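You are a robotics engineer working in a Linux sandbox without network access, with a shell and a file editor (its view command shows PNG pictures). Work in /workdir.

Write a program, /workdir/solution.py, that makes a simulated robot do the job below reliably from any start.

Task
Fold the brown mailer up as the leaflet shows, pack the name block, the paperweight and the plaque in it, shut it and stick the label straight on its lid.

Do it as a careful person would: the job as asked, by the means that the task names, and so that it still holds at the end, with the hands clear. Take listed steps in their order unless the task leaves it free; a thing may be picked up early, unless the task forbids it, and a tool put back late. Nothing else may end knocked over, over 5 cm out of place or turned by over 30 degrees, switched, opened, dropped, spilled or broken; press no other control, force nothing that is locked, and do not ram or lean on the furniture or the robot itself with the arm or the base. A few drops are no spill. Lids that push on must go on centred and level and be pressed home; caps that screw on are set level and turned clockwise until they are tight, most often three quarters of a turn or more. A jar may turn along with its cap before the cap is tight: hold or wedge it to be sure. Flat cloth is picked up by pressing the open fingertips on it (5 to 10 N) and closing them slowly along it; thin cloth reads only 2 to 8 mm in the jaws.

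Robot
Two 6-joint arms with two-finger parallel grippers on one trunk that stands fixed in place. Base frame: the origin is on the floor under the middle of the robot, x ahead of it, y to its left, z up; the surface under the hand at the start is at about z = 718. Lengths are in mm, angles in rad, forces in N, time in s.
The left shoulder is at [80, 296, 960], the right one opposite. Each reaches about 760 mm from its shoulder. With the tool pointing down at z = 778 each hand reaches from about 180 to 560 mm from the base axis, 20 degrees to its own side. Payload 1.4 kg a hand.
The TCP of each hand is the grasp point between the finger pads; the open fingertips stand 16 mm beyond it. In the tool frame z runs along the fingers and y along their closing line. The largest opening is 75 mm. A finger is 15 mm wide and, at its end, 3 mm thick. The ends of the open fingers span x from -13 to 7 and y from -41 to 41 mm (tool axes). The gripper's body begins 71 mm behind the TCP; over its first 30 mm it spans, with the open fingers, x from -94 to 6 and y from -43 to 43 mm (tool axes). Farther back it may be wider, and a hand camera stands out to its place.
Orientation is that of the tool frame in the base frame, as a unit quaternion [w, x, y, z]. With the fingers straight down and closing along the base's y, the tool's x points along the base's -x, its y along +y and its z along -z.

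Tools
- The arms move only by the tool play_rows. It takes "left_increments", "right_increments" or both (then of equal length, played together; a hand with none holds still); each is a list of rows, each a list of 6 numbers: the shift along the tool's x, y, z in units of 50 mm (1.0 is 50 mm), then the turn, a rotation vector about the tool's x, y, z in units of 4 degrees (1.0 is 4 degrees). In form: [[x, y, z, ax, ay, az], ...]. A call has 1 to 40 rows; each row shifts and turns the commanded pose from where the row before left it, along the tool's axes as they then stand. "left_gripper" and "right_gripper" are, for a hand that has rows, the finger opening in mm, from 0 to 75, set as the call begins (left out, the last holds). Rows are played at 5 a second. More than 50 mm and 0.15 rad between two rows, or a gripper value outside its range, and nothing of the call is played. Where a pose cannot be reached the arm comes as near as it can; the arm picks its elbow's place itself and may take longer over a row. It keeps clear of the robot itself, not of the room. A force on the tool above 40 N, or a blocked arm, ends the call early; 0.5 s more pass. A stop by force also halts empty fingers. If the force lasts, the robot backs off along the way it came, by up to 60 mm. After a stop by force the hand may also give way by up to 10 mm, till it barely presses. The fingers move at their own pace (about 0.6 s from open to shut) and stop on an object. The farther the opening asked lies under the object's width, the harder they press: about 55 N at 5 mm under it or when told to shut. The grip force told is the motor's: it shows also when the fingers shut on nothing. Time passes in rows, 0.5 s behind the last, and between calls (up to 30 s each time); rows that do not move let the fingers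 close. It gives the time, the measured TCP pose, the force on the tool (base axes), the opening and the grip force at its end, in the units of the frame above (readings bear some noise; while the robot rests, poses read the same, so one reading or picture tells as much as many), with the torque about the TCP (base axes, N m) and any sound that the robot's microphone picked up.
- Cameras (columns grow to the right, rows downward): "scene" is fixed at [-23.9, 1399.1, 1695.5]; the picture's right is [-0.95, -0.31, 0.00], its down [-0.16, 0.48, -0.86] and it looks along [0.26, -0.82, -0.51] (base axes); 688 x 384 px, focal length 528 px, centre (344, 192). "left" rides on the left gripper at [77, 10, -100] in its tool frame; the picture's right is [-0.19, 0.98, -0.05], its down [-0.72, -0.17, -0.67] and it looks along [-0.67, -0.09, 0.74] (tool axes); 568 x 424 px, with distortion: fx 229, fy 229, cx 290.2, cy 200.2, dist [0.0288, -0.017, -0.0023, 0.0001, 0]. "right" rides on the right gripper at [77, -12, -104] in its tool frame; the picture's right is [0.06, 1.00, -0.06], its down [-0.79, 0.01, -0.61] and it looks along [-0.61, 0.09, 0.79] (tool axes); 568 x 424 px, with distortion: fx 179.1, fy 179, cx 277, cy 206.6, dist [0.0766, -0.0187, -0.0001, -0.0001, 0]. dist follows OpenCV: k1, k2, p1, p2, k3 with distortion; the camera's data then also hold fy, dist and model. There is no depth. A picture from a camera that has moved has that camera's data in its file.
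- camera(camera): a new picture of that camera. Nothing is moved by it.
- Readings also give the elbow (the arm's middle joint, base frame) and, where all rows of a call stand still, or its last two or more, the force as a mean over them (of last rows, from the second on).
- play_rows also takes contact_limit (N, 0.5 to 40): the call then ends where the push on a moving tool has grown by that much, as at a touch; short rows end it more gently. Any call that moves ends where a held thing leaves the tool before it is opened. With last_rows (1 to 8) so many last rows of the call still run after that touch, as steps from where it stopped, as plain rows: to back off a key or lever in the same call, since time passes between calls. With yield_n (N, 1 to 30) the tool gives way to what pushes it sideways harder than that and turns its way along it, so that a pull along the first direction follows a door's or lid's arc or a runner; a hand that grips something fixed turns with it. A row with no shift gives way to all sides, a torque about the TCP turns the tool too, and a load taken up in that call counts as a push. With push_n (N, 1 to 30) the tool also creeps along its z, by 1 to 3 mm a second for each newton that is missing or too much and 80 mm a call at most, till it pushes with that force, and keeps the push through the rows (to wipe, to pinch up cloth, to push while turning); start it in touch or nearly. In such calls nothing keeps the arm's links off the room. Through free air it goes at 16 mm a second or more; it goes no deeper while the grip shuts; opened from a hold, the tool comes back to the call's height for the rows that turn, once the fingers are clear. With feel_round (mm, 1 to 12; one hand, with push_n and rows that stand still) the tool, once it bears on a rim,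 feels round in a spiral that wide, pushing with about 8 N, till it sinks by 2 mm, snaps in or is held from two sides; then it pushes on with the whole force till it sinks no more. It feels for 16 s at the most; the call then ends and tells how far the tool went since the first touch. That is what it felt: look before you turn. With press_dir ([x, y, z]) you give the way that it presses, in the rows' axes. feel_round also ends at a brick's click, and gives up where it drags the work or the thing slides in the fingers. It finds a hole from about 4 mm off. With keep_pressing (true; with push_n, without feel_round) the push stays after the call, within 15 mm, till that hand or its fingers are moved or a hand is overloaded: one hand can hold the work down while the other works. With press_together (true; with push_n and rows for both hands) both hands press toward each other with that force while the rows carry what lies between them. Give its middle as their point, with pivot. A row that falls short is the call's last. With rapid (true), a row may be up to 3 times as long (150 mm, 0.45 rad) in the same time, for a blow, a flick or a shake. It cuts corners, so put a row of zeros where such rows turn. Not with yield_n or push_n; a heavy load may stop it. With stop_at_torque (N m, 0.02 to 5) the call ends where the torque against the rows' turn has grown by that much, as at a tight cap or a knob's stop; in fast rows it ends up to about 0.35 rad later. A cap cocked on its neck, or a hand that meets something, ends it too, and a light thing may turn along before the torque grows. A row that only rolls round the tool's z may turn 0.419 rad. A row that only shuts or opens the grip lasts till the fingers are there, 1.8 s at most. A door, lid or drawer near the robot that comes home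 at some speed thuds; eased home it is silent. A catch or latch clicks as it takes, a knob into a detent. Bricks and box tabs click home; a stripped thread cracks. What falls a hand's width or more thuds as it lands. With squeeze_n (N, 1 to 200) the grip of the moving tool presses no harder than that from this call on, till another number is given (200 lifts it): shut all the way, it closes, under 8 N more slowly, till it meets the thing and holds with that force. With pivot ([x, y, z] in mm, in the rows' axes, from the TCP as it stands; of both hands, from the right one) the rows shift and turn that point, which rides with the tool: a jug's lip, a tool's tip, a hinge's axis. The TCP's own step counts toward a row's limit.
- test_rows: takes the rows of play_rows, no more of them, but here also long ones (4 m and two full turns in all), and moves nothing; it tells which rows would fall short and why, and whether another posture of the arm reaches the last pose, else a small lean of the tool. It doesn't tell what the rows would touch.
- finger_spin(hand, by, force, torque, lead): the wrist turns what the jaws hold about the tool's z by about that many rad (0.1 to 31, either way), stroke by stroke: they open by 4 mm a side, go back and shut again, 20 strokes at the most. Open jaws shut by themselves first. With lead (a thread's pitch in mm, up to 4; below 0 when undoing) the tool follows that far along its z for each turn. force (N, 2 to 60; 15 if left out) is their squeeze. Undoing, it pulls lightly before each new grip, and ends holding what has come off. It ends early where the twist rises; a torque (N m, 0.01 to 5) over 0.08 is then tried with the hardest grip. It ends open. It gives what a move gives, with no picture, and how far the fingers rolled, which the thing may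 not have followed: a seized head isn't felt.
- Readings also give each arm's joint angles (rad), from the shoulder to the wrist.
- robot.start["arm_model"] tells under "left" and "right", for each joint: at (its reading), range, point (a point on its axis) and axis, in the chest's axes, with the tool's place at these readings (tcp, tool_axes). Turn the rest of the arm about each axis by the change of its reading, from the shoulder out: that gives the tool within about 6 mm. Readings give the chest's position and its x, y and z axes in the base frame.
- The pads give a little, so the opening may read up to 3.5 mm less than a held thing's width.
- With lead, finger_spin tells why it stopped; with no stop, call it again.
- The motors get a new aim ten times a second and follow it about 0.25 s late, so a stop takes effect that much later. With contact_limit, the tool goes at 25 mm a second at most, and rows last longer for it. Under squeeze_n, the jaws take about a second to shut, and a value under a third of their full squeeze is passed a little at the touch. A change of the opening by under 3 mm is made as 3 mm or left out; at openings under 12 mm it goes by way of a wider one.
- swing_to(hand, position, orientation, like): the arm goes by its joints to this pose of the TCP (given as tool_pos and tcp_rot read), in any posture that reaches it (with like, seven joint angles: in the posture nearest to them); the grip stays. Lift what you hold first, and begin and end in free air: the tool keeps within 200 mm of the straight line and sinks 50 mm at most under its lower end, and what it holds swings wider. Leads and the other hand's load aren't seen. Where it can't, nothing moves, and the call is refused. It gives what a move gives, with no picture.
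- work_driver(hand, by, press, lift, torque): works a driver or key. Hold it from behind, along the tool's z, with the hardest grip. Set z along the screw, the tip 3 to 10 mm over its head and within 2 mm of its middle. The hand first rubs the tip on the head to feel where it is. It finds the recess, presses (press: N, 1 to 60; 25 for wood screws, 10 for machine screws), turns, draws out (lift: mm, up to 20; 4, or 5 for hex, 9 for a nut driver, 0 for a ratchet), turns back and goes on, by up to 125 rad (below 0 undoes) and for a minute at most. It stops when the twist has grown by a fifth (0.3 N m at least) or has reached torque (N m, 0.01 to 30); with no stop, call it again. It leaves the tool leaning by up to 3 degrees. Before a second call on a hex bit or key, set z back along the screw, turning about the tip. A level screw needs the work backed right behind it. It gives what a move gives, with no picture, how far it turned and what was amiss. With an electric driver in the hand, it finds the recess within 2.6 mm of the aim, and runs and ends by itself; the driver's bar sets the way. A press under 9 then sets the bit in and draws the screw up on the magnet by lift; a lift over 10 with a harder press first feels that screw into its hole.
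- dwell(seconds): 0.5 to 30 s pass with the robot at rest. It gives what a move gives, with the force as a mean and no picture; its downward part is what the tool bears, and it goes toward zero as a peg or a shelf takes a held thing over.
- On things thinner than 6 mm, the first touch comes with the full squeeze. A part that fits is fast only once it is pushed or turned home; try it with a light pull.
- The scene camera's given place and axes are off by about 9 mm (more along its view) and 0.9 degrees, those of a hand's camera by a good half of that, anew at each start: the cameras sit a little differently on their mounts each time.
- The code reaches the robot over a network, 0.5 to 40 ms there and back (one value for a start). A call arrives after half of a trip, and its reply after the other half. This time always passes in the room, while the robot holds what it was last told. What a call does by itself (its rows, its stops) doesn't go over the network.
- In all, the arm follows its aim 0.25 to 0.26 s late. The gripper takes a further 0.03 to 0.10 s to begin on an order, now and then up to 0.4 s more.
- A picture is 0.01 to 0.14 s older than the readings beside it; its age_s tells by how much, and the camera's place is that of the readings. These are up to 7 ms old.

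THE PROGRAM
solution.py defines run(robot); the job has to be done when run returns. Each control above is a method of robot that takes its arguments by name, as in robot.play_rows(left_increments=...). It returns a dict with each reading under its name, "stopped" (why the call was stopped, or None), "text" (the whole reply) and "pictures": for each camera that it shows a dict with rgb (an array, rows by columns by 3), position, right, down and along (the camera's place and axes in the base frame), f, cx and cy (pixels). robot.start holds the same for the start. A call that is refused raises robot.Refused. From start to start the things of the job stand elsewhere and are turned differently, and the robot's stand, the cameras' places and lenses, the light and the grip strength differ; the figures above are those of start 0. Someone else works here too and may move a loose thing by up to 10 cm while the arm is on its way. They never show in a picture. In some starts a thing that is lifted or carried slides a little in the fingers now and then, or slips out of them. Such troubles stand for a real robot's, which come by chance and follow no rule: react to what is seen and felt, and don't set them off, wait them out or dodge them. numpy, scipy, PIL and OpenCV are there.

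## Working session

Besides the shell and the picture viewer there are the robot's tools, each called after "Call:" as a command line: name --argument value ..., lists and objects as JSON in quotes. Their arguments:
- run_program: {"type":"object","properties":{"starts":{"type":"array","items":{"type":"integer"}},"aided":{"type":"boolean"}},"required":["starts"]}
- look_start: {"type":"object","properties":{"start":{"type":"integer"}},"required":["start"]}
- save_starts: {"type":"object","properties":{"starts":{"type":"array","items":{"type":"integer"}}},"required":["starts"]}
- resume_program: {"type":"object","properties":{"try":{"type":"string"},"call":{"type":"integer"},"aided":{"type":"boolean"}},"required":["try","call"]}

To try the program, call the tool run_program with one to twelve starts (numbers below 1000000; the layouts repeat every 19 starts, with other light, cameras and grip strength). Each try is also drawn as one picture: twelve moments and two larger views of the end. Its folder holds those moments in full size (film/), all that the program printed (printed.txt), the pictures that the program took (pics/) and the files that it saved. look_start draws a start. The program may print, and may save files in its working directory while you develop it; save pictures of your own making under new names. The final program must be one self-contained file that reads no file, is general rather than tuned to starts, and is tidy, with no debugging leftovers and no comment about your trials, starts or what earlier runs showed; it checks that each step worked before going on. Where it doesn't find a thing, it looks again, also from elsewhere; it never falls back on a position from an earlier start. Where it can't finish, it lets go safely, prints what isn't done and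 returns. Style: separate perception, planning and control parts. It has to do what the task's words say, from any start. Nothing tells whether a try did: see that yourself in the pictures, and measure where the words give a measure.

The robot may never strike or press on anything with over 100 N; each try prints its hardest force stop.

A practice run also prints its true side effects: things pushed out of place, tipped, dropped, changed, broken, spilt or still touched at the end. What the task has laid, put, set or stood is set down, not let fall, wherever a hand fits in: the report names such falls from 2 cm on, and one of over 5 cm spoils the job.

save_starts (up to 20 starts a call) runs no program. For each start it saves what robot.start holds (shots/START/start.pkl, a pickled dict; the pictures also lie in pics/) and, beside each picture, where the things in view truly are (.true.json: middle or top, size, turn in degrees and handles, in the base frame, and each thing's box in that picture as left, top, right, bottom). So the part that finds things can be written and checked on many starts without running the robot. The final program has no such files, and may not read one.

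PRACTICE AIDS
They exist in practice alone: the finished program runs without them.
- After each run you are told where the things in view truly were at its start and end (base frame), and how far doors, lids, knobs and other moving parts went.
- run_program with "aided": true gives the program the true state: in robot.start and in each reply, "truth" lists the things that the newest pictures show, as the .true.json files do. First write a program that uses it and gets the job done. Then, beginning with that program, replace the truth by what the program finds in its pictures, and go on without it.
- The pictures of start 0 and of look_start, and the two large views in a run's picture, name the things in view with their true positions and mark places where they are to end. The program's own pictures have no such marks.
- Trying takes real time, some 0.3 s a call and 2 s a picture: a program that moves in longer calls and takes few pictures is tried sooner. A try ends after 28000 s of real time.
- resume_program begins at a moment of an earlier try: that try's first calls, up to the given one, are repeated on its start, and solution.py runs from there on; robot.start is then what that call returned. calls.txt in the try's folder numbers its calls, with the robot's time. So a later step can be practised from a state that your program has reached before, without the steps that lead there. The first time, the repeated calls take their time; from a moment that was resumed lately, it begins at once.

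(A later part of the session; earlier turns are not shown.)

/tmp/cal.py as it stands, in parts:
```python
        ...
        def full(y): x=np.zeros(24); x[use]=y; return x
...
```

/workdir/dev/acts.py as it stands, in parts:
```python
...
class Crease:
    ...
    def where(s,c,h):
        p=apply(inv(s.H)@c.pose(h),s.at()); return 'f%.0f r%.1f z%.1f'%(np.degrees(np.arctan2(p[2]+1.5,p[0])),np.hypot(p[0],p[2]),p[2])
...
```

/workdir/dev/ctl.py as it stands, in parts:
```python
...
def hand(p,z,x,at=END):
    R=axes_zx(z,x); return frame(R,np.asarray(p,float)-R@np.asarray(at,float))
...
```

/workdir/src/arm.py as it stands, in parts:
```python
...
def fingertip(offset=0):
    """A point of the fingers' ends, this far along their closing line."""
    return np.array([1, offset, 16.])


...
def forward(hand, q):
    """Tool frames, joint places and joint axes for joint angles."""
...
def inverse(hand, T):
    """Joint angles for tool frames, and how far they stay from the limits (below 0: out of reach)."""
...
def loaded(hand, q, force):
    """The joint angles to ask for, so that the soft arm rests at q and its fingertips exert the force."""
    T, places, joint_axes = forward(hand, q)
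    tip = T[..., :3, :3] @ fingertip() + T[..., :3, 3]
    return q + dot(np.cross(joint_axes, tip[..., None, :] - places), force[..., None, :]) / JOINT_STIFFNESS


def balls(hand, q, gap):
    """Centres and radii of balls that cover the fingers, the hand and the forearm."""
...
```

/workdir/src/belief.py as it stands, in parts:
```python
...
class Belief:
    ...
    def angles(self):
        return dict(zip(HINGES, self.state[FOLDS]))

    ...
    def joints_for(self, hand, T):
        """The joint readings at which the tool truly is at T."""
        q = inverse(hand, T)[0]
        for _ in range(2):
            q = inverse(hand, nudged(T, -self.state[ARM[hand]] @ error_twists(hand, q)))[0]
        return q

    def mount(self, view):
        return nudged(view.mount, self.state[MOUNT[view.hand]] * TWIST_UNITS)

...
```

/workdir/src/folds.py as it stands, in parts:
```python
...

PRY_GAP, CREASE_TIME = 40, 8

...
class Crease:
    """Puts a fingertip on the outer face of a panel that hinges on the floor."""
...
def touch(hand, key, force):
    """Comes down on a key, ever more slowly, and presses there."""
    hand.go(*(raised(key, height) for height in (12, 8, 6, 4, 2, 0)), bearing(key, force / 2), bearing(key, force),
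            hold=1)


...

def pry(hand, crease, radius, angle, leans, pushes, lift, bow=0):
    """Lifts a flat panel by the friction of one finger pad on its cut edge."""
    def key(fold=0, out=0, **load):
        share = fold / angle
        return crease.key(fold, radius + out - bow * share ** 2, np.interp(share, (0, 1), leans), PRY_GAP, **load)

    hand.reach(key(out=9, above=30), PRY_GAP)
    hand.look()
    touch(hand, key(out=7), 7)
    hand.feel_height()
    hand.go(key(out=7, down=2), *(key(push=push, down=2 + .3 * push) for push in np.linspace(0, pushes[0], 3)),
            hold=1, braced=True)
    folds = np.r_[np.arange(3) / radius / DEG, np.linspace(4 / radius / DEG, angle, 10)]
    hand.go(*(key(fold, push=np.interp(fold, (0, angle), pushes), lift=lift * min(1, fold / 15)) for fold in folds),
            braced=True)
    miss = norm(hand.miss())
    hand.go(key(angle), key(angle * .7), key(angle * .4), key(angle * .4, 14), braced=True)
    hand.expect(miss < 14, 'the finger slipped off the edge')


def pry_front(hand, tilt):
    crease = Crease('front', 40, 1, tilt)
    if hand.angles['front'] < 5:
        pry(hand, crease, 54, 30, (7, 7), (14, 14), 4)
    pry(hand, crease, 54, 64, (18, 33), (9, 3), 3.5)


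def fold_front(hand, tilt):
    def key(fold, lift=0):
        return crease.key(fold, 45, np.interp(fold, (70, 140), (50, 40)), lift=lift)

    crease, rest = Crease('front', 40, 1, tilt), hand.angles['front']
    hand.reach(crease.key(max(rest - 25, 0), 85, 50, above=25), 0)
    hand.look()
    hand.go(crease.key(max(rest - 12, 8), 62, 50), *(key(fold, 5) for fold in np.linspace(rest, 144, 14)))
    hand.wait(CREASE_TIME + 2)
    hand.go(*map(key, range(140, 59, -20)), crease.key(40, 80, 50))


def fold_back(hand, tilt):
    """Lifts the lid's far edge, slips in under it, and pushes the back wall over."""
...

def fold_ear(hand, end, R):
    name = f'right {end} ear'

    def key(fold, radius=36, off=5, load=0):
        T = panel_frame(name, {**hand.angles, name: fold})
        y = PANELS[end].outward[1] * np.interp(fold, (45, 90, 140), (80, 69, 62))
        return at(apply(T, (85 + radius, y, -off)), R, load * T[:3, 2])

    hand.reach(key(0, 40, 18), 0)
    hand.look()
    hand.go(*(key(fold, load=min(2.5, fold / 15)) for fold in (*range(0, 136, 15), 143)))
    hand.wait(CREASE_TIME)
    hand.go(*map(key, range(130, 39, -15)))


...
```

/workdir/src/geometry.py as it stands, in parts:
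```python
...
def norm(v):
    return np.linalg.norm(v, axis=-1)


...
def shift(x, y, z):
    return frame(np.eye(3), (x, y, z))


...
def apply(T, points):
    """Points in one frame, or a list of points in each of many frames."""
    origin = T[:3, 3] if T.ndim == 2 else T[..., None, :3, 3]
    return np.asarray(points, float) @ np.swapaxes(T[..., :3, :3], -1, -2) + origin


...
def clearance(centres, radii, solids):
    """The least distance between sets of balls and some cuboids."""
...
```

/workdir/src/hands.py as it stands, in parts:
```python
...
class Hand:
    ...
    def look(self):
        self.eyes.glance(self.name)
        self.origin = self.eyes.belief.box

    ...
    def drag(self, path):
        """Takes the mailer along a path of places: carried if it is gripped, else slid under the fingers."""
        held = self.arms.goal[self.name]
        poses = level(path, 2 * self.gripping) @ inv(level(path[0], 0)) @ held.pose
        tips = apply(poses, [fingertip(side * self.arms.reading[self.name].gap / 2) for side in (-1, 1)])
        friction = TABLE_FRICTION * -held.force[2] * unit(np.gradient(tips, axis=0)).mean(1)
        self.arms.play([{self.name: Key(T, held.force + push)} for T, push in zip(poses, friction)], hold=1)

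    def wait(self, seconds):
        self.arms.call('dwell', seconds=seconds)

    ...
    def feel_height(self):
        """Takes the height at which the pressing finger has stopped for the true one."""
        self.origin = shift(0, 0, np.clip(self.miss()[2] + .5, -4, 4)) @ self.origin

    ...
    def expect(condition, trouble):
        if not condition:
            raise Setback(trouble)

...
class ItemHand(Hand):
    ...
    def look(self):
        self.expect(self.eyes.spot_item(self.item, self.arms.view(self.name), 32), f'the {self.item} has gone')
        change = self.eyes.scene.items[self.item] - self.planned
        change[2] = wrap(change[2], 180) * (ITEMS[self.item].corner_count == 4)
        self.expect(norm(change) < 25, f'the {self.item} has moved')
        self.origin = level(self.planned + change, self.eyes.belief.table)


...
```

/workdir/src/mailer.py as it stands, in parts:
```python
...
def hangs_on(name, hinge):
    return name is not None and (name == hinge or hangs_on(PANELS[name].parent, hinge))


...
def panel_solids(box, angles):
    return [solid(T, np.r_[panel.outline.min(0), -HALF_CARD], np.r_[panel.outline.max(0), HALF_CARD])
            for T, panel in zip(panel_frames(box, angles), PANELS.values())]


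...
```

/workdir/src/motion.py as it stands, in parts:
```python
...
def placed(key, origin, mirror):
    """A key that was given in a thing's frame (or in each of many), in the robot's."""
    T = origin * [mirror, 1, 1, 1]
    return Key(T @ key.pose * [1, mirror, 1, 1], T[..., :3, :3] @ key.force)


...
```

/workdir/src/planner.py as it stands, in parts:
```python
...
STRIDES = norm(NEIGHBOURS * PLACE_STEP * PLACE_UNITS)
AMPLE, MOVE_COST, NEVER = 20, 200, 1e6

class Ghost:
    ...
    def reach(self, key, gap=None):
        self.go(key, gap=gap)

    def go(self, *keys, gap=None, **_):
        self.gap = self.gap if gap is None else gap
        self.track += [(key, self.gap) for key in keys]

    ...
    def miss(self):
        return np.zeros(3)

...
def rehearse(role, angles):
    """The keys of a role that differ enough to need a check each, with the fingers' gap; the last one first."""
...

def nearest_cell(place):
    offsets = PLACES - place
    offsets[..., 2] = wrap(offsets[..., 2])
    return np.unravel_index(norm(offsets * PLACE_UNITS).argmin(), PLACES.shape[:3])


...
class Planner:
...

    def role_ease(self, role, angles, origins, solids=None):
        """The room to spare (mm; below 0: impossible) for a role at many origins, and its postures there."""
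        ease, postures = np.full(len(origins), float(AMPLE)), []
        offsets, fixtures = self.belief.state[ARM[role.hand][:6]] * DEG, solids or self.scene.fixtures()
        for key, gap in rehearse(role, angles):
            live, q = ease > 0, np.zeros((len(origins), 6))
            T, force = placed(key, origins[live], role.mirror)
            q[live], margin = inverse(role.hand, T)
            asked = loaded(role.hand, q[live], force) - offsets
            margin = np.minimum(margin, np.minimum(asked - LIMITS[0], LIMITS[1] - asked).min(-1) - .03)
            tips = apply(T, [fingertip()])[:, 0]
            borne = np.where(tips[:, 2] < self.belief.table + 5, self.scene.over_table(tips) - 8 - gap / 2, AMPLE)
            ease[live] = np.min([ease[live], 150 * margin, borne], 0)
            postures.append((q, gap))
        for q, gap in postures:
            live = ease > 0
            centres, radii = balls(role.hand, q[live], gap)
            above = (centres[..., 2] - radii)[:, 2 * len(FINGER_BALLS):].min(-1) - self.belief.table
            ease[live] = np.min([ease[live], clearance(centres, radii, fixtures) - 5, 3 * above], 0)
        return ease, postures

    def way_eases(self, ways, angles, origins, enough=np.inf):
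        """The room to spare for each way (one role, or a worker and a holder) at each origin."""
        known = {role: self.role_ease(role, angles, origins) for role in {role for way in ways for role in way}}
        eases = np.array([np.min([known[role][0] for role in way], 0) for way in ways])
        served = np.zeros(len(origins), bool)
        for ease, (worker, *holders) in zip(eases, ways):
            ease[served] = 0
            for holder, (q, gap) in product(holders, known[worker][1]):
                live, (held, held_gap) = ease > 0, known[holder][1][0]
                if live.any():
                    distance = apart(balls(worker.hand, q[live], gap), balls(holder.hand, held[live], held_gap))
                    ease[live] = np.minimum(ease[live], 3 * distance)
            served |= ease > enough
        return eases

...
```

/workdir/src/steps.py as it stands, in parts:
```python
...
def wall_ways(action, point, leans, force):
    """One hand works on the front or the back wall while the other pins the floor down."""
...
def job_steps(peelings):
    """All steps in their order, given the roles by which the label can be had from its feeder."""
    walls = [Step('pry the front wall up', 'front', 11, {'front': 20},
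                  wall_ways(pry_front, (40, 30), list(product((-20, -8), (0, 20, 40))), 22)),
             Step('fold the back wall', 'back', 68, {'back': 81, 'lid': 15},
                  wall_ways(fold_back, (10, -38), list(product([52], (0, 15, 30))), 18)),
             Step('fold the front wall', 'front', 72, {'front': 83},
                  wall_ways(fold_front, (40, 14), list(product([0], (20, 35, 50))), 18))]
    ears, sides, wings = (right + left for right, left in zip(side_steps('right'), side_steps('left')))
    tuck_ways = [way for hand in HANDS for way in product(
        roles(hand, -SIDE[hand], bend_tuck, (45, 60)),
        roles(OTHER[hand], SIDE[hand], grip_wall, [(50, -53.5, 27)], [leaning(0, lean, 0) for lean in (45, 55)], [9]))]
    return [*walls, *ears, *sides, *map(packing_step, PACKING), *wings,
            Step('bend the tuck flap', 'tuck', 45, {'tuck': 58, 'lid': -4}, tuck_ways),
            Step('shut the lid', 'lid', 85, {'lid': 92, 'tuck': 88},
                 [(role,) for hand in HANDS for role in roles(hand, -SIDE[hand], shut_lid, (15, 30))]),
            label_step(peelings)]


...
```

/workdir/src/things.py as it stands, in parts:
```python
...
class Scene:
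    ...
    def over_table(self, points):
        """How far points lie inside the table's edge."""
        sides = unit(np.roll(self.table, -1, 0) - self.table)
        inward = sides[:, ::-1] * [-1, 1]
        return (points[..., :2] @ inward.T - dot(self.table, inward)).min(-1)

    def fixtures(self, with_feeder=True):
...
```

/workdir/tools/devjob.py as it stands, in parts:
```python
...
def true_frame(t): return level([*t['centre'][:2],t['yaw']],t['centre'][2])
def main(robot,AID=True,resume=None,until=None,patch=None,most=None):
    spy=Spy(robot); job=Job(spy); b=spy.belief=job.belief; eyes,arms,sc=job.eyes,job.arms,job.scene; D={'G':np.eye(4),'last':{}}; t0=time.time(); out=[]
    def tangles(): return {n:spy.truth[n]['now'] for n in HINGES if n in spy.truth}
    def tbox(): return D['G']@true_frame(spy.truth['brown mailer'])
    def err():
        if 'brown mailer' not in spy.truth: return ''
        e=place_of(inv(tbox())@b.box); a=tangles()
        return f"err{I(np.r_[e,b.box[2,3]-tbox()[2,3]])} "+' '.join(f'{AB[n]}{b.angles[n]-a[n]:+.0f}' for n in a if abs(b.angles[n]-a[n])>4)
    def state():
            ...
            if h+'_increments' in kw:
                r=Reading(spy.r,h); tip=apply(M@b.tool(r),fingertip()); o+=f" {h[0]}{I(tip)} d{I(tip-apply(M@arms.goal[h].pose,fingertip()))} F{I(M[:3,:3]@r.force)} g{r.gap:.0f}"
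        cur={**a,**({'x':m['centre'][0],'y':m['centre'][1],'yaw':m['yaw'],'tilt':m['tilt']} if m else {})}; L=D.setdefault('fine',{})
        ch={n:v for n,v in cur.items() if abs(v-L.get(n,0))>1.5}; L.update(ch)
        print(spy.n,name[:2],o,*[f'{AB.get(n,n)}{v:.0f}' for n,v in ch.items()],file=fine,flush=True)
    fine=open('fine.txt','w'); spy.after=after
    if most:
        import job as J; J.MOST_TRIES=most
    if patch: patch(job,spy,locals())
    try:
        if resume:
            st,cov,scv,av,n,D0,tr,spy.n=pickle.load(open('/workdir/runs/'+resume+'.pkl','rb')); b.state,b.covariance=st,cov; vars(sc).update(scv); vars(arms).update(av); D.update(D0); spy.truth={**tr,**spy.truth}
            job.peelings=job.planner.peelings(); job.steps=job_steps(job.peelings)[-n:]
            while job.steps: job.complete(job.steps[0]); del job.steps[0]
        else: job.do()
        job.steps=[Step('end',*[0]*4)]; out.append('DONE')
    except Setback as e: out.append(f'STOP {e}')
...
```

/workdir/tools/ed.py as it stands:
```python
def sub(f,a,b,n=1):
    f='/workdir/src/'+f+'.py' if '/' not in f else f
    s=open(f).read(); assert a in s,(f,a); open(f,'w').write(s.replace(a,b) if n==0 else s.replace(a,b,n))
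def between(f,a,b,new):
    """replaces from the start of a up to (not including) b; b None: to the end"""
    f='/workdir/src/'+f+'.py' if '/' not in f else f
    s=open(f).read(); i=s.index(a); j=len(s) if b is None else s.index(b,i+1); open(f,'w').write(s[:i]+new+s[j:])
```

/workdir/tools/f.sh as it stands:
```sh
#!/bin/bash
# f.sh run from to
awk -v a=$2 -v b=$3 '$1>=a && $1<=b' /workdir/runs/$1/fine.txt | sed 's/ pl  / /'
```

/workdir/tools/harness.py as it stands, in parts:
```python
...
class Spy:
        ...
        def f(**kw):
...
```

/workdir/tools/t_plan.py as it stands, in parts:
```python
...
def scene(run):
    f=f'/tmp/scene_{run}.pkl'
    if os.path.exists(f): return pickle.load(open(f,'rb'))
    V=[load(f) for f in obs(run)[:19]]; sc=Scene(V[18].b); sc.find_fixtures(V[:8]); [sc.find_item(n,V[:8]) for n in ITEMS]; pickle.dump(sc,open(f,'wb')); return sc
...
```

```bash
cd /workdir; export OMP_NUM_THREADS=1; python - <<'E'
import sys; sys.path.insert(0,'tools')
from ed import *
between('folds','def pry(','def fold_ear','''def pry(hand, crease, radius, angle, leans, pushes, lift, bow=0):
    """Lifts a flat panel by the friction of one finger pad on its cut edge."""
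    def key(fold=0, out=0, **load):
        share = fold / angle
        return crease.key(fold, radius + out - bow * share ** 2, np.interp(share, (0, 1), leans), PRY_GAP, **load)

    hand.reach(key(out=9, above=30), PRY_GAP)
    hand.look()
    touch(hand, key(out=7), 7)
    hand.feel_height()
    hand.go(key(out=7, down=1), key(push=6, down=3), key(push=13, down=5), hold=1, braced=True)
    hand.go(key(push=3, down=8), hold=1, braced=True)
    hand.go(key(push=pushes[0], down=4 + .4 * pushes[0]), braced=True)
    folds = np.r_[np.arange(-1, 3) / radius / DEG, np.linspace(4 / radius / DEG, angle, 10)]
    hand.go(*(key(fold, push=np.interp(fold, (0, angle), pushes), lift=np.interp(fold, (0, 15), (0, lift)))
              for fold in folds), braced=True)
    slipped = norm(hand.miss()) > 5 + pushes[1]
    hand.go(key(angle), key(angle * .7), key(angle * .4), key(angle * .4, 14), braced=True)
    hand.expect(not slipped, 'the finger slipped off the edge')


def pry_front(hand, tilt):
    crease = Crease('front', 40, 1, tilt)
    if hand.angles['front'] < 5:
        pry(hand, crease, 54, 30, (7, 7), (12, 14), 4)
    pry(hand, crease, 54, 64, (18, 33), (9, 4), 3.5)


def push_over(hand, crease, start):
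    """Pushes a wall over, far enough to spring back to upright, and holds it there while its crease sets."""
    def key(fold, lift=0):
        return crease.key(fold, 45, np.interp(fold, (70, 140), (52, 38)), lift=lift)

    hand.go(*(key(fold, np.interp(fold, (40, 140), (4.5, 7.5))) for fold in np.linspace(start, OVERFOLD, 14)))
    hand.wait(CREASE_TIME + 2)
    hand.go(*map(key, range(OVERFOLD - 5, 59, -20)), crease.key(40, 70, 52))


def fold_front(hand, tilt):
    crease, rest = Crease('front', 40, 1, tilt), hand.angles['front']
    hand.reach(crease.key(max(rest - 25, 0), 85, 50, above=25), 0)
    hand.look()
    hand.go(crease.key(max(rest - 12, 8), 62, 50))
    push_over(hand, crease, rest)


def fold_back(hand, tilt):
    """Lifts the lid's far edge, slips in under it, and pushes the back wall over.

    The lid comes to rest on the other hand and so is bent back, out of the way."""
    def key(fold, radius, torque=0):
        return crease.key(fold, radius, 55, lift=torque / radius)

    crease, rest = Crease('back', 10, -1, tilt), hand.angles['back']
    if rest + hand.angles['lid'] < 6:
        pry(hand, crease, 207, 36, (20, 20), (7, 6), 1.2, bow=5)
        hand.go(crease.key(0, 224, 50, above=30), gap=0)
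    else:
        hand.reach(crease.key(0, 224, 50, above=30), 0)
        hand.look()
    if rest < 20:
        hand.go(crease.key(0, 218, 50, above=12), crease.key(0, 213, 50, above=4),
                crease.key(0, 203, 50, push=1, above=4), crease.key(2, 195, 50, push=3, above=4),
                crease.key(8, 175, 55, push=2))
        hand.go(*(key(fold, 155 + fold / 5, 240) for fold in range(15, 76, 10)), step=20, hold=8)
    hand.go(key(45, 160), key(36, 120), key(36, 80), key(38, 45), step=20)
    push_over(hand, crease, 45)
    hand.go(crease.key(20, 130, 52), crease.key(15, 180, 52))


''')
sub('folds','PRY_GAP, CREASE_TIME = 40, 8','PRY_GAP, CREASE_TIME, OVERFOLD = 40, 8, 152')
sub('steps',"wall_ways(fold_back, (10, -38), list(product([52], (0, 15, 30))), 18)","wall_ways(fold_back, (10, -38), list(product([18], (0, 15, 30))), 20)")
sub('steps',"{'back': 81, 'lid': 15}","{'back': 85, 'lid': -10}")
between('hands',"        self.arms.play([{self.name: Key(T, held.force + push)}","    def wait",'''        rise = 0
        for some in np.array_split(range(len(path)), len(path) // 5 + 1):
            self.arms.play([{self.name: Key(shift(0, 0, rise) @ poses[i], held.force + friction[i])} for i in some])
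            rise += (self.arms.reading[self.name].force[2] + held.force[2]) / 5 * (not self.gripping)

''')
sub('tools/devjob.py',"def main(robot,AID=True,resume=None,until=None,patch=None,most=None):","def main(robot,AID=True,resume=None,until=None,patch=None,most=None,split=()):")
sub('tools/devjob.py',"    if patch:","""    play0=arms.play
    def play(stops,step=25,hold=0,**o):
        names=[f.name for f in traceback.extract_stack()]
        if not any(n in split for n in names[-3:]): return play0(stops,step,hold,**o)
        k=max(1,len(stops)//4)
        for i in range(0,len(stops),k): play0(stops[i:i+k],step,hold*(i+k>=len(stops)),**o)
    arms.play=play
    if patch:""")
between('planner','    def role_ease','    def way_eases','''    def role_ease(self, role, angles, origins, solids=None):
        """The room to spare (mm; below 0: impossible) for a role at many origins, and its postures there."""
        ease, postures, orders = np.full(len(origins), float(AMPLE)), [], []
        for key, gap in rehearse(role, angles):
            live, (q, asked) = ease > 0, np.zeros((2, len(origins), 6))
            T, force = placed(key, origins[live], role.mirror)
            q[live], margin = inverse(role.hand, T)
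            asked[live] = loaded(role.hand, q[live], force) - self.belief.joint_errors(role.hand)
            margin = np.minimum(margin, np.minimum(asked - LIMITS[0], LIMITS[1] - asked)[live].min(-1) - .03)
            tips = apply(T, [fingertip()])[:, 0]
            borne = np.where(tips[:, 2] < self.belief.table + 5, self.scene.over_table(tips) - 8 - gap / 2, AMPLE)
            ease[live] = np.min([ease[live], 150 * margin, borne], 0)
            postures.append((q, gap))
            orders.append(asked)
        lid = [] if role.action in LID_ACTIONS else open_lid(angles)
        for (q, gap), asked in zip(postures, orders):
            live = ease > 0
            centres, radii = balls(role.hand, q[live], gap)
            above = (centres[..., 2] - radii)[:, 2 * len(FINGER_BALLS):].min(-1) - self.belief.table
            ease[live] = np.min([ease[live], clearance(centres, radii, solids or self.scene.fixtures()) - 5, 3 * above,
                                 clearance(*balls(role.hand, asked[live], gap), TRUNK) - 6,
                                 clearance(apply(np.linalg.inv(origins[live]), centres), radii, lid) + 4], 0)
        return ease, postures

''')
sub('planner','AMPLE, MOVE_COST','LID_ACTIONS = fold_back, bend_wing, crimp_wing, bend_tuck, shut_lid\nAMPLE, MOVE_COST')
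sub('planner','def nearest_cell','''def open_lid(angles):
    """The lid with its flaps as solids in the mailer's frame, while it stands up."""
    if angles.get('back', 0) < 60 or angles['lid'] > 60:
        return []
    return [panel for name, panel in zip(NAMES, panel_solids(np.eye(4), angles)) if hangs_on(name, 'lid')]


def nearest_cell''')
sub('belief','    def mount(self, view):','''    def joint_errors(self, hand):
        """About how far the true joint angles lie from their readings, close before the trunk."""
        q = np.array([-.5 * SIDE[hand], .5, 2.2, .3, 0, 0])
        return q - self.joints_for(hand, forward(hand, q)[0])

    def mount(self, view):''')
E
cat > solution.py <<'E'
import sys; sys.path.insert(0,'/workdir/tools')
from devjob import main
def run(robot): main(robot,most=3,until='ear',split=('fold_back','push_over'))
E
cat tools/t_plan.py
```

```text
import sys,os; sys.path.insert(0,'/workdir/tools')
from viz import *
from planner import *
def scene(run):
    f=f'/tmp/scene_{run}.pkl'
    if os.path.exists(f): return pickle.load(open(f,'rb'))
    V=[load(f) for f in obs(run)[:19]]; sc=Scene(V[18].b); sc.find_fixtures(V[:8]); [sc.find_item(n,V[:8]) for n in ITEMS]; pickle.dump(sc,open(f,'wb')); return sc
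PX=lambda p:np.c_[(700-p[:,1])/3.5,(900-p[:,0])/3.5].astype(np.int32)
def poly(im,S,c):
    for T,h in S: cv2.polylines(im,[cv2.convexHull(PX(apply(T,grid(*[(-1,1)]*3).reshape(-1,3)*h)))],True,c)
def base(sc):
    im=np.full((240,400,3),255,np.uint8); cv2.polylines(im,[PX(sc.table)],True,(0,0,0)); poly(im,sc.fixtures()+sc.item_solids(),(90,90,90)); return im
I=lambda p:np.round(p).astype(int).tolist()
if __name__=='__main__':
  ims=[]
  for run in ((SURVEYS+['082_start46'])[int(sys.argv[1])::2] if len(sys.argv[1])==1 else [r for r in SURVEYS if r[-2:] in sys.argv[1:]]):
    sc=scene(run); b=sc.belief; P=Planner(sc); pe=P.peelings(); S=job_steps(pe); im=base(sc); t=time.time(); o=run[4:]+f' peel{len(pe)}'; cols=iter([(255,0,0),(0,160,0),(0,0,255),(200,0,200)]*5)
    def dots(c):
        for p in PX(apply(b.box,folded(panel_frames(np.eye(4),b.angles),EDGE_PANEL,EDGE_POINT)[EDGE_BEYOND<0])): im[p[1]:p[1]+1,p[0]:p[0]+1]=c
    def park(n,later,paths):
        global o
        pk=P.best_parking(n,later,paths or [b.state[PLACE][None]]); sc.items[n]=pk[2]; o+=f' {n[:3]}>{pk[0].hand[0]}{I(sc.items[n][:2])}'; poly(im,sc.item_solids(),(0,200,200))
    opts=lambda ways:[r for r, in ways]
    dots((200,150,0))
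    try:
      for i,s in enumerate(S):
        for k in range(5):
            w=P.best_way(s.ways,Counter())
            if w: break
            paths=P.itinerary(S[i:]); nn,h,part=P.best_handle(paths[0],Counter()); h=handles(b.angles)[nn]
            for n in P.items_in_the_way([h.role],part): park(n,opts(packing_step(n).ways),paths)
            o+=f' |{i}:{I(part[-1])} {len(part)}/{len(paths[0])} {h.role.hand[0]}{h.drag}'; b.state[PLACE]=part[-1]; dots(next(cols))
        if s.subject in ITEMS:
            e=P.way_eases(s.ways,b.angles,b.box[None])[:,0]; op=opts([w for w,x in zip(s.ways,e) if x>0])
            if not P.best_pick(s.subject,op): o+=' re'; park(s.subject,op,[]); assert P.best_pick(s.subject,op)
            del sc.items[s.subject]
        else:
            for n in P.items_in_the_way(w,b.state[PLACE][None]): o+=f' s{i}'; park(n,opts(packing_step(n).ways),P.itinerary(S[i:]))
        if s.subject=='label': o+=f' L{w[1].arguments}'
        for n,a in s.result.items(): b.state[FOLDS[HINGES.index(n)]]=a
    except Setback as e: o+=' !!'+str(e)
    print(o.replace(', ',','),round(time.time()-t),flush=True); ims.append(im)
  pickle.dump(ims,open(f'/tmp/ims{sys.argv[1]}.pkl','wb'))
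def why(P,role,ang,place,h=None,solids=None):
    o=level(place,P.belief.box[2,3] if h is None else h); out=[]
    for key,gap in rehearse(role,ang):
        T,f=placed(key,o,role.mirror); q,m=inverse(role.hand,T); c,r=balls(role.hand,q,gap); d=clearance(c[:,None],r[:,None],solids or P.scene.fixtures())
        j=np.minimum(q-LIMITS[0],LIMITS[1]-q)
        if m<.1 or d.min()<12: out.append(f'{I(apply(key.pose,fingertip()))} m{m:.2f} j{j.argmin() if j.min()<=m else "S"} c{d.min():.0f} b{d.argmin()}')
    return out
def at_step(f):
    st,cov,scv,av,n,D0,tr,k=pickle.load(open('/workdir/runs/'+f+'.pkl','rb')); b=Belief(); b.state,b.covariance=st,cov; sc=Scene(b); vars(sc).update(scv); return Planner(sc)
```

Call:
run_program --starts '[41,45,46,43]' --aided true

```text
start 41: the program ran to its end; ended at 442 s after 266 calls; force stops 0; side effects: none; picture: runs/086_start41/film.png
truly, at the start (base frame, mm): brown mailer middle [435.0, -40.0, 731.0], turned -28.0 degrees; name block middle [375.0, 213.0, 738.0], turned 95.0 degrees; brown mailer inside top [437.0, -36.0, 732.0], turned -28.0 degrees; paperweight middle [597.0, 316.0, 737.0], turned -91.0 degrees; plaque middle [504.0, 346.0, 737.0], turned 166.0 degrees; label middle [477.0, -305.0, 805.0], turned -62.0 degrees; label feeder middle [515.0, -284.0, 767.0], turned -62.0 degrees; brown mailer front wall middle [398.0, -111.0, 731.0], turned to 0.0 degrees (shut 90.0, open 0.0); brown mailer right front ear middle [494.0, -160.0, 731.0], turned to -0.0 degrees (shut 90.0, open 0.0)
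truly, at the end (base frame, mm): brown mailer middle [436.0, -34.0, 731.0], turned -27.0 degrees; name block middle [375.0, 213.0, 738.0], turned 95.0 degrees; brown mailer inside top [438.0, -31.0, 732.0], turned -27.0 degrees; paperweight middle [597.0, 316.0, 737.0], turned -91.0 degrees; plaque middle [504.0, 346.0, 737.0], turned 166.0 degrees; label middle [477.0, -305.0, 805.0], turned -62.0 degrees; brown mailer left lid wing middle [378.0, 63.0, 839.0], turned to -0.0 degrees (shut 90.0, open 0.0); label feeder middle [515.0, -284.0, 767.0], turned -62.0 degrees; brown mailer tuck flap middle [471.0, 32.0, 910.0], turned to -26.5 degrees (shut 90.0, open 0.0); brown mailer front wall middle [401.0, -104.0, 743.0], turned to 26.5 degrees (shut 90.0, open 0.0); brown mailer left back ear middle [368.0, 69.0, 757.0], turned to -13.5 degrees (shut 90.0, open 0.0); brown mailer left front ear middle [305.0, -53.0, 743.0], turned to -0.0 degrees (shut 90.0, open 0.0); brown mailer right front ear middle [497.0, -152.0, 743.0], turned to 0.0 degrees (shut 90.0, open 0.0); brown mailer left inner wall middle [279.0, 46.0, 731.0], turned to -0.0 degrees (shut 90.0, open 0.0); brown mailer lid middle [464.0, 19.0, 838.0], turned to 0.6 degrees (shut 90.0, open 0.0); brown mailer left wall top middle [306.0, 33.0, 731.0], turned to -0.0 degrees (shut 90.0, open 0.0)
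truly, parts that move: brown mailer front wall turns from 90 (shut) to 0 (open) degrees: 0 at the start, 0 to 59.6 on the way, 26.5 at the end; brown mailer right front ear turns from 90 (shut) to 0 (open) degrees: -0 at the start, -0 to -0 on the way, 0 at the end; brown mailer left lid wing turns from 90 (shut) to 0 (open) degrees: 0 at the start, 0 to 0 on the way, -0 at the end; brown mailer left back ear turns from 90 (shut) to 0 (open) degrees: 0 at the start, -27.9 to 0.1 on the way, -13.5 at the end; brown mailer left inner wall turns from 90 (shut) to 0 (open) degrees: 0 at the start, 0 to 0 on the way, -0 at the end; brown mailer left wall top turns from 90 (shut) to 0 (open) degrees: 0 at the start, 0 to 0 on the way, -0 at the end; brown mailer left outer wall turns from 90 (shut) to 0 (open) degrees: -0 at the start, -0 to 0.1 on the way, 0 at the end; brown mailer tuck flap turns from 90 (shut) to 0 (open) degrees: -0 at the start, -45.9 to 5.1 on the way, -26.5 at the end

start 45: the program ran to its end; ended at 514 s after 235 calls; force stops 1, the hardest at 44 N; side effects: none; picture: runs/086_start45/film.png
truly, at the start (base frame, mm): brown mailer middle [394.0, 45.0, 721.0], turned -142.0 degrees; name block middle [310.0, 250.0, 729.0], turned 92.0 degrees; brown mailer inside top [396.0, 42.0, 723.0], turned -142.0 degrees; paperweight middle [392.0, 348.0, 728.0], turned -152.0 degrees; plaque middle [484.0, 423.0, 728.0], turned 45.0 degrees; label middle [491.0, -299.0, 795.0], turned -91.0 degrees; label feeder middle [534.0, -300.0, 757.0], turned -91.0 degrees; brown mailer right lid wing middle [416.0, -142.0, 721.0], turned to 0.0 degrees (shut 90.0, open 0.0); brown mailer tuck flap middle [539.0, -142.0, 721.0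], turned to -0.0 degrees (shut 90.0, open 0.0); brown mailer right back ear middle [357.0, -85.0, 721.0], turned to 0.0 degrees (shut 90.0, open 0.0); brown mailer lid middle [492.0, -82.0, 721.0], turned to -0.0 degrees (shut 90.0, open 0.0); brown mailer right inner wall middle [254.0, -64.0, 721.0], turned to 0.0 degrees (shut 90.0, open 0.0)
truly, at the end (base frame, mm): brown mailer middle [384.0, 51.0, 721.0], turned 156.0 degrees; name block middle [310.0, 250.0, 729.0], turned 92.0 degrees; brown mailer inside top [382.0, 48.0, 723.0], turned 156.0 degrees; paperweight middle [392.0, 348.0, 728.0], turned -152.0 degrees; plaque middle [484.0, 423.0, 728.0], turned 45.0 degrees; label middle [491.0, -299.0, 795.0], turned -91.0 degrees; brown mailer tuck flap middle [333.0, -60.0, 890.0], turned to -1.2 degrees (shut 90.0, open 0.0); brown mailer right front ear middle [311.0, 151.0, 747.0], turned to -15.9 degrees (shut 90.0, open 0.0); brown mailer left lid wing middle [434.0, -74.0, 821.0], turned to 0.0 degrees (shut 90.0, open 0.0); label feeder middle [534.0, -300.0, 757.0], turned -91.0 degrees; brown mailer lid middle [345.0, -34.0, 820.0], turned to -0.7 degrees (shut 90.0, open 0.0); brown mailer right inner wall middle [223.0, 125.0, 721.0], turned to -0.0 degrees (shut 90.0, open 0.0); brown mailer right wall top middle [250.0, 112.0, 721.0], turned to 0.0 degrees (shut 90.0, open 0.0); brown mailer right outer wall middle [278.0, 99.0, 721.0], turned to 0.0 degrees (shut 90.0, open 0.0); brown mailer front wall middle [407.0, 101.0, 748.0], turned to 87.8 degrees (shut 90.0, open 0.0); brown mailer right lid wing middle [257.0, 6.0, 821.0], turned to 0.0 degrees (shut 90.0, open 0.0)
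truly, parts that move: brown mailer right lid wing turns from 90 (shut) to 0 (open) degrees: 0 at the start, 0 to 0 on the way, 0 at the end; brown mailer tuck flap turns from 90 (shut) to 0 (open) degrees: -0 at the start, -5.9 to 4.8 on the way, -1.2 at the end; brown mailer right back ear turns from 90 (shut) to 0 (open) degrees: 0 at the start, -14.4 to 0 on the way, -1.9 at the end; brown mailer lid turns from 90 (shut) to 0 (open) degrees: -0 at the start, -28.8 to 42.9 on the way, -0.7 at the end; brown mailer right inner wall turns from 90 (shut) to 0 (open) degrees: 0 at the start, 0 to 0 on the way, -0 at the end; brown mailer left front ear turns from 90 (shut) to 0 (open) degrees: -0 at the start, -32.9 to -0 on the way, -15.9 at the end; brown mailer front wall turns from 90 (shut) to 0 (open) degrees: 0 at the start, 0 to 147.9 on the way, 87.8 at the end; brown mailer right front ear turns from 90 (shut) to 0 (open) degrees: -0 at the start, -32.9 to -0 on the way, -15.9 at the end

start 46: the program ran to its end; ended at 365 s after 181 calls; force stops 0; side effects: none; picture: runs/086_start46/film.png
truly, at the start (base frame, mm): brown mailer middle [458.0, 58.0, 726.0], turned 168.0 degrees; name block middle [267.0, 302.0, 733.0], turned 65.0 degrees; brown mailer inside top [457.0, 54.0, 727.0], turned 168.0 degrees; paperweight middle [361.0, 422.0, 732.0], turned -68.0 degrees; plaque middle [478.0, 274.0, 732.0], turned -171.0 degrees; label middle [549.0, -261.0, 800.0], turned -78.0 degrees; brown mailer right back ear middle [335.0, 2.0, 726.0], turned to 0.0 degrees (shut 90.0, open 0.0); brown mailer right lid wing middle [330.0, -80.0, 726.0], turned to 0.0 degrees (shut 90.0, open 0.0); brown mailer right front ear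 middle [368.0, 158.0, 726.0], turned to -0.0 degrees (shut 90.0, open 0.0); brown mailer right inner wall middle [284.0, 94.0, 726.0], turned to 0.0 degrees (shut 90.0, open 0.0); brown mailer right wall top middle [314.0, 88.0, 726.0], turned to 0.0 degrees (shut 90.0, open 0.0); brown mailer right outer wall middle [344.0, 82.0, 726.0], turned to -0.0 degrees (shut 90.0, open 0.0); brown mailer front wall middle [474.0, 137.0, 726.0], turned to 0.0 degrees (shut 90.0, open 0.0); brown mailer lid middle [425.0, -99.0, 726.0], turned to -0.0 degrees (shut 90.0, open 0.0); brown mailer back wall middle [441.0, -21.0, 726.0], turned to -0.0 degrees (shut 90.0, open 0.0); brown mailer tuck flap middle [410.0, -173.0, 726.0], turned to -0.0 degrees (shut 90.0, open 0.0)
truly, at the end (base frame, mm): brown mailer middle [458.0, 62.0, 726.0], turned 168.0 degrees; name block middle [267.0, 302.0, 733.0], turned 65.0 degrees; paperweight middle [361.0, 422.0, 732.0], turned -68.0 degrees; plaque middle [478.0, 274.0, 732.0], turned -171.0 degrees; label middle [549.0, -261.0, 800.0], turned -78.0 degrees; brown mailer right front ear middle [365.0, 143.0, 752.0], turned to -14.0 degrees (shut 90.0, open 0.0); brown mailer right inner wall middle [284.0, 98.0, 726.0], turned to -0.0 degrees (shut 90.0, open 0.0); brown mailer right lid wing middle [348.0, 13.0, 832.0], turned to -0.0 degrees (shut 90.0, open 0.0); brown mailer tuck flap middle [440.0, -20.0, 906.0], turned to -1.3 degrees (shut 90.0, open 0.0); brown mailer right wall top middle [314.0, 92.0, 726.0], turned to -0.0 degrees (shut 90.0, open 0.0); brown mailer right outer wall middle [344.0, 86.0, 726.0], turned to 0.0 degrees (shut 90.0, open 0.0); brown mailer front wall middle [469.0, 116.0, 753.0], turned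 to 87.4 degrees (shut 90.0, open 0.0); brown mailer right back ear middle [340.0, 27.0, 751.0], turned to -4.1 degrees (shut 90.0, open 0.0); label feeder middle [591.0, -252.0, 762.0], turned -78.0 degrees; brown mailer lid middle [443.0, -7.0, 831.0], turned to -2.5 degrees (shut 90.0, open 0.0)
truly, parts that move: brown mailer right back ear turns from 90 (shut) to 0 (open) degrees: 0 at the start, -16.1 to 0 on the way, -4.1 at the end; brown mailer right lid wing turns from 90 (shut) to 0 (open) degrees: 0 at the start, 0 to 0 on the way, -0 at the end; brown mailer right front ear turns from 90 (shut) to 0 (open) degrees: -0 at the start, -30.3 to -0 on the way, -14 at the end; brown mailer right inner wall turns from 90 (shut) to 0 (open) degrees: 0 at the start, 0 to 0 on the way, -0 at the end; brown mailer right wall top turns from 90 (shut) to 0 (open) degrees: 0 at the start, 0 to 0 on the way, -0 at the end; brown mailer right outer wall turns from 90 (shut) to 0 (open) degrees: -0 at the start, -0 to 0.5 on the way, 0 at the end; brown mailer front wall turns from 90 (shut) to 0 (open) degrees: 0 at the start, 0 to 147.4 on the way, 87.4 at the end; brown mailer lid turns from 90 (shut) to 0 (open) degrees: -0 at the start, -26.4 to 38.9 on the way, -2.5 at the end

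start 43: the program ran to its end; ended at 388 s after 171 calls; force stops 0; side effects: none; picture: runs/086_start43/film.png
truly, at the start (base frame, mm): brown mailer middle [424.0, 35.0, 727.0], turned -129.0 degrees; name block middle [550.0, 259.0, 735.0], turned -27.0 degrees; brown mailer inside top [427.0, 32.0, 729.0], turned -129.0 degrees; paperweight middle [452.0, 266.0, 734.0], turned 74.0 degrees; plaque middle [659.0, 201.0, 734.0], turned -131.0 degrees; label middle [504.0, -354.0, 801.0], turned -87.0 degrees; brown mailer left front ear middle [430.0, 169.0, 727.0], turned to -0.0 degrees (shut 90.0, open 0.0); brown mailer right front ear middle [294.0, 0.0, 727.0], turned to -0.0 degrees (shut 90.0, open 0.0); brown mailer right inner wall middle [313.0, -104.0, 727.0], turned to 0.0 degrees (shut 90.0, open 0.0); brown mailer right wall top middle [332.0, -80.0, 727.0], turned to 0.0 degrees (shut 90.0, open 0.0); brown mailer front wall middle [361.0, 85.0, 727.0], turned to 0.0 degrees (shut 90.0, open 0.0); brown mailer right outer wall middle [352.0, -56.0, 727.0], turned to -0.0 degrees (shut 90.0, open 0.0); brown mailer left outer wall middle [497.0, 125.0, 727.0], turned to -0.0 degrees (shut 90.0, open 0.0); brown mailer left wall top middle [516.0, 149.0, 727.0], turned to 0.0 degrees (shut 90.0, open 0.0); brown mailer left inner wall middle [535.0, 173.0, 727.0], turned to 0.0 degrees (shut 90.0, open 0.0); brown mailer right back ear middle [419.0, -100.0, 727.0], turned to 0.0 degrees (shut 90.0, open 0.0)
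truly, at the end (base frame, mm): brown mailer middle [431.0, 139.0, 727.0], turned -166.0 degrees; name block middle [557.0, 269.0, 735.0], turned -25.0 degrees; brown mailer inside top [432.0, 136.0, 729.0], turned -166.0 degrees; paperweight middle [452.0, 266.0, 734.0], turned 74.0 degrees; plaque middle [660.0, 201.0, 734.0], turned -131.0 degrees; label middle [504.0, -354.0, 801.0], turned -87.0 degrees; brown mailer right front ear middle [312.0, 172.0, 753.0], turned to -15.5 degrees (shut 90.0, open 0.0); brown mailer front wall middle [418.0, 192.0, 754.0], turned to 87.7 degrees (shut 90.0, open 0.0); brown mailer tuck flap middle [453.0, 54.0, 907.0], turned to -1.3 degrees (shut 90.0, open 0.0); brown mailer right lid wing middle [355.0, 45.0, 833.0], turned to 0.0 degrees (shut 90.0, open 0.0); label feeder middle [547.0, -352.0, 763.0], turned -87.0 degrees; brown mailer right outer wall middle [319.0, 111.0, 727.0], turned to 0.0 degrees (shut 90.0, open 0.0); brown mailer right wall top middle [289.0, 103.0, 727.0], turned to 0.3 degrees (shut 90.0, open 0.0); brown mailer lid middle [449.0, 69.0, 833.0], turned to -2.4 degrees (shut 90.0, open 0.0); brown mailer right inner wall middle [259.0, 96.0, 727.0], turned to 0.0 degrees (shut 90.0, open 0.0); brown mailer left front ear middle [520.0, 225.0, 753.0], turned to -15.5 degrees (shut 90.0, open 0.0)
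truly, parts that move: brown mailer left front ear turns from 90 (shut) to 0 (open) degrees: -0 at the start, -32.6 to 0.3 on the way, -15.5 at the end; brown mailer right front ear turns from 90 (shut) to 0 (open) degrees: -0 at the start, -32.6 to -0 on the way, -15.5 at the end; brown mailer right inner wall turns from 90 (shut) to 0 (open) degrees: 0 at the start, 0 to 0 on the way, 0 at the end; brown mailer right wall top turns from 90 (shut) to 0 (open) degrees: 0 at the start, 0 to 0.3 on the way, 0.3 at the end; brown mailer front wall turns from 90 (shut) to 0 (open) degrees: 0 at the start, 0 to 147.8 on the way, 87.7 at the end; brown mailer right outer wall turns from 90 (shut) to 0 (open) degrees: -0 at the start, -0 to 0.1 on the way, 0 at the end; brown mailer left outer wall turns from 90 (shut) to 0 (open) degrees: -0 at the start, -0 to 0.1 on the way, 0 at the end; brown mailer left wall top turns from 90 (shut) to 0 (open) degrees: 0 at the start, 0 to 0 on the way, 0 at the end
```

```bash
cd /workdir; cat > tools/l.sh <<'E'
#!/bin/bash
# l.sh runprefix
for d in /workdir/runs/$1*; do echo "== $(basename $d)"; grep -v '^glance\|^spot\|^put\|^END\|^survey' $d/log.txt | sed 's/the force on the tool passed its limit//; s/(the readings are from.*//; s/a move ended early.*@/early @/; s/ leant on something, up to//; s/^STEP \([0-9]*\) .*@/S\1 @/' | cut -c1-${2:-100} | tr '\n' '|' | sed 's/|S/\nS/g'; echo; done
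E
chmod +x tools/l.sh; tools/l.sh 086; tools/f.sh 086_start46 76 125
```

```text
== 086_start41
S1 @ 44|fold 44 r-1 pry_front[0] r0 + l-1 pin[22] r0|= 74 t176 [435,-39,-28] f26
S2 @ 74|fold 74 l-1 fold_back[30] r2 + r-1 pin[20] r0|!! 92 the finger slipped off the edge @ fold:79 fold_back:147 pry:110 expect:198|= 98 t223 [435,-39,-28]|fold 98 l-1 fold_back[30] r2 + r-1 pin[20] r1|!! 116 the finger slipped off the edge @ fold:79 fold_back:147 pry:110 expect:198|= 122 t270 [436,-39,-28] b2 l5|fold 122 l-1 fold_back[30] r2 + r-1 pin[20] r0|> 149 the right forearm 5 N|> 150 the right forearm 5 N|> 153 the right forearm 6 N|> 154 the right forearm 6 N|> 155 the right forearm 6 N|> 156 the right forearm 6 N|> 157 the right forearm 6 N|> 158 the right forearm 6 N|> 159 the right forearm 6 N|> 160 the right forearm 6 N|> 161 the right forearm 6 N|> 162 the right forearm 6 N|> 163 the right forearm 6 N|= 168 t347 [436,-34,-27] b86 l1 t-26 rbe-14 lbe-14
S3 @ 168|!! 168 there is no room to fold the front wall @ advance:57 move_mailer:83 itinerary:157|= 174 t380 [436,-34,-27]|!! 174 there is no room to fold the front wall @ advance:57 move_mailer:83 itinerary:157|= 180 t384 [436,-34,-27]|!! 180 there is no room to fold the front wall @ advance:57 move_mailer:83 itinerary:157|= 186 t387 [436,-34,-27]|!! 186 there is no room to fold the front wall @ advance:57 move_mailer:83 itinerary:157|= 192 t391 [436,-34,-27]|!! 192 there is no room to fold the front wall @ advance:57 move_mailer:83 itinerary:157|= 198 t394 [436,-34,-27]|!! 198 there is no room to fold the front wall @ advance:57 move_mailer:83 itinerary:157|= 204 t398 [436,-34,-27]|!! 204 there is no room to fold the front wall @ advance:57 move_mailer:83 itinerary:157|= 210 t401 [436,-34,-27]|!! 210 there is no room to fold the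 front wall @ advance:57 move_mailer:83 itinerary:157|= 216 t404 [436,-34,-27]|!! 216 there is no room to fold the front wall @ advance:57 move_mailer:83 itinerary:157|= 222 t408 [436,-34,-27]|!! 222 there is no room to fold the front wall @ advance:57 move_mailer:83 itinerary:157|= 228 t411 [436,-34,-27]|!! 228 there is no room to fold the front wall @ advance:57 move_mailer:83 itinerary:157|= 234 t415 [436,-34,-27]|!! 234 there is no room to fold the front wall @ advance:57 move_mailer:83 itinerary:157|= 240 t418 [436,-34,-27]|!! 240 there is no room to fold the front wall @ advance:57 move_mailer:83 itinerary:157|= 246 t422 [436,-34,-27]|!! 246 there is no room to fold the front wall @ advance:57 move_mailer:83 itinerary:157|= 252 t425 [436,-34,-27]|!! 252 there is no room to fold the front wall @ advance:57 move_mailer:83 itinerary:157|= 258 t428 [436,-34,-27]|!! 258 there is no room to fold the front wall @ advance:57 move_mailer:83 itinerary:157|= 264 t432 [436,-34,-27]|!! 264 could not fold the front wall: there is no room to fold the @ complete:46|
== 086_start43
S1 @ 44|fold 44 l+1 pry_front[0] r0 + r+1 pin[22] r1|= 73 t172 [425,35,-129] f25
S2 @ 73|move 73 r+1 pin[16, 75] r1 [115,0] [440,120,-180] 18/18|= 87 t230 [431,138,-166]|fold 87 r+1 fold_back[0] r0 + l+1 pin[20] r0|= 140 t320 [431,140,-166] b82 l-2
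S3 @ 140|fold 140 l+1 fold_front[0] r0 + r+1 pin[18] r1|= 169 t378 [431,139,-166] f88 rfe-16 lfe-16
S4 @ 169|
== 086_start45
S1 @ 44|fold 44 l+1 pry_front[0] r0 + r+1 pin[22] r0|= 73 t169 [394,45,-142] f26
S2 @ 73|move 73 l-1 pin[16, 75] r7 [176,0] [360,20,-180] 13/13|= 86 t226 [374,15,-168]|move 86 r-1 pin[16, 75] r7 [176,0] [360,0,-180] 5/5|= 98 t262 [364,9,-178]|fold 98 r+1 fold_back[30] r2 + l+1 pin[20] r0|!! 116 the finger slipped off the edge @ fold:79 fold_back:147 pry:110 expect:198|= 122 t304 [364,9,-178]|fold 122 r+1 fold_back[30] r2 + l+1 pin[20] r1|!! 140 the finger slipped off the edge @ fold:79 fold_back:147 pry:110 expect:198|= 146 t345 [364,8,-178]|fold 146 r+1 fold_back[30] r2 + l+1 pin[20] r0|> 180 the left forearm 6 N|> 182 stopped in row 2 (right hand):  at 44 N |!! 186 early @ fold:79 fold_back:158 push_over:125|= 192 t411 [372,67,173] b71 rbe-2 lbe-2
S3 @ 192|move 192 l-1 pin[16, 75] r7 [176,0] [380,40,150] 8/8|= 204 t439 [384,52,156] b68|fold 204 l+1 fold_front[0] r0 + r+1 pin[18] r1|= 233 t504 [384,51,156] f88 rfe-16 lfe-16
S4 @ 233|
== 086_start46
S1 @ 44|fold 44 l+1 pry_front[0] r0 + r+1 pin[22] r0|= 73 t169 [458,58,168] f25
S2 @ 73|fold 73 r+1 fold_back[15] r1 + l+1 pin[20] r0|!! 91 the finger slipped off the edge @ fold:79 fold_back:147 pry:110 expect:198|= 97 t214 [458,58,168]|fold 97 r+1 fold_back[0] r0 + l+1 pin[20] r0|= 150 t296 [458,62,168] b82 l-2 rbe-4 lbe-4
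S3 @ 150|fold 150 l+1 fold_front[0] r0 + r+1 pin[18] r1|= 179 t354 [458,62,168] f87 rfe-14 lfe-14
S4 @ 179|
76 l[10,-38,32] d[0,0,1] F[5,-1,1] g0
78 l[10,-40,-3] d[0,-2,-5] F[-2,0,23] g0
79 r[96,444,281] d[3,0,0] F[1,0,-4] g40
80 r[10,250,37] d[0,-1,0] F[0,1,3] g40
82 r[11,249,6] d[1,1,0] F[3,3,19] g39
83 l[9,-34,-2] d[-1,4,-4] F[-2,-7,20] g0 r[12,244,7] d[1,2,1] F[2,17,21] g41
84 l[9,-37,-3] d[-1,1,-4] F[-4,-1,21] g0 r[12,247,6] d[2,6,0] F[-1,5,21] g40
85 l[9,-36,-3] d[0,2,-4] F[-3,-5,21] g0 r[12,246,7] d[1,4,0] F[1,9,20] g40
86 l[10,-36,-3] d[0,2,-4] F[-3,-4,21] g0 r[10,186,130] d[0,-12,4] F[2,2,0] g40
87 l[9,-38,-3] d[0,0,-4] F[-1,-1,21] g0 r[12,249,60] d[2,1,-1] F[-4,-2,-1] g40
88 r[12,249,60] d[2,1,-1] F[-1,-1,-1] g40
89 r[19,258,122] d[2,0,-2] F[-1,0,0] g40
90 l[8,-35,2] d[-1,3,1] F[-2,0,-1] g0
91 l[12,-48,63] d[2,0,-2] F[0,0,-1] g0
92 sw 
93 sw 
94 l[46,15,143] d[0,0,-1] F[-4,2,0] g75
96 r[45,164,166] d[3,0,0] F[-4,-2,0] g75
98 r[96,444,283] d[2,0,1] F[-1,-1,-1] g75
99 l[46,14,142] d[0,0,-1] F[0,1,0] g0
100 l[10,-38,33] d[0,0,2] F[6,0,0] g0
102 l[10,-38,-4] d[1,-1,-5] F[-2,-1,24] g0
103 r[96,445,283] d[2,1,1] F[2,-1,-1] g40
104 r[8,249,35] d[-2,-1,0] F[4,1,1] g40
106 r[10,248,5] d[0,-1,0] F[-3,0,13] g39
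107 l[10,-34,-2] d[1,4,-4] F[-3,-8,22] g0 r[9,237,7] d[-1,-5,1] F[-3,13,9] g41
108 l[10,-37,-3] d[1,1,-5] F[-2,-4,23] g0 r[9,240,5] d[0,-2,0] F[-3,5,15] g40
109 l[10,-36,-3] d[0,2,-4] F[1,-5,20] g0 r[9,239,6] d[-1,-3,0] F[-2,8,13] g40
110 l[10,-36,-3] d[1,1,-4] F[-3,-3,22] g0 r[10,197,123] d[0,-2,-2] F[0,4,0] g40 b12 l29 t6
111 l[9,-38,-3] d[0,0,-4] F[-1,0,21] g0 r[10,248,60] d[2,0,0] F[-2,-2,-1] g40 b-0 l6 t0
112 r[6,280,27] d[-2,1,0] F[-2,0,0] g0
113 r[8,273,10] d[-1,-1,1] F[1,0,2] g0
114 r[8,267,2] d[-1,-1,1] F[0,1,1] g0
115 r[9,257,2] d[0,-1,1] F[2,0,1] g0
116 r[10,248,9] d[0,-2,2] F[-3,3,-2] g0 l9
117 r[11,228,21] d[1,0,-1] F[-2,2,-1] g0 b4 l14
118 r[11,210,40] d[1,1,2] F[-1,9,1] g0 b1 l27 t5
119 r[11,201,65] d[1,-1,1] F[2,0,0] g0 b11 l25
120 r[11,187,90] d[1,-2,0] F[0,2,-3] g0 b16 l27
121 r[11,172,110] d[2,-1,-1] F[-2,1,-4] g0 b23 t2 tilt2
122 r[11,153,130] d[2,0,-2] F[0,2,-3] g0 b33
123 r[11,129,148] d[2,0,-2] F[1,2,-2] g0 b45 tilt0
124 r[9,100,162] d[1,-1,0] F[2,2,0] g0 b56
125 r[9,170,108] d[0,0,-2] F[-1,0,1] g0 b35 l15
```

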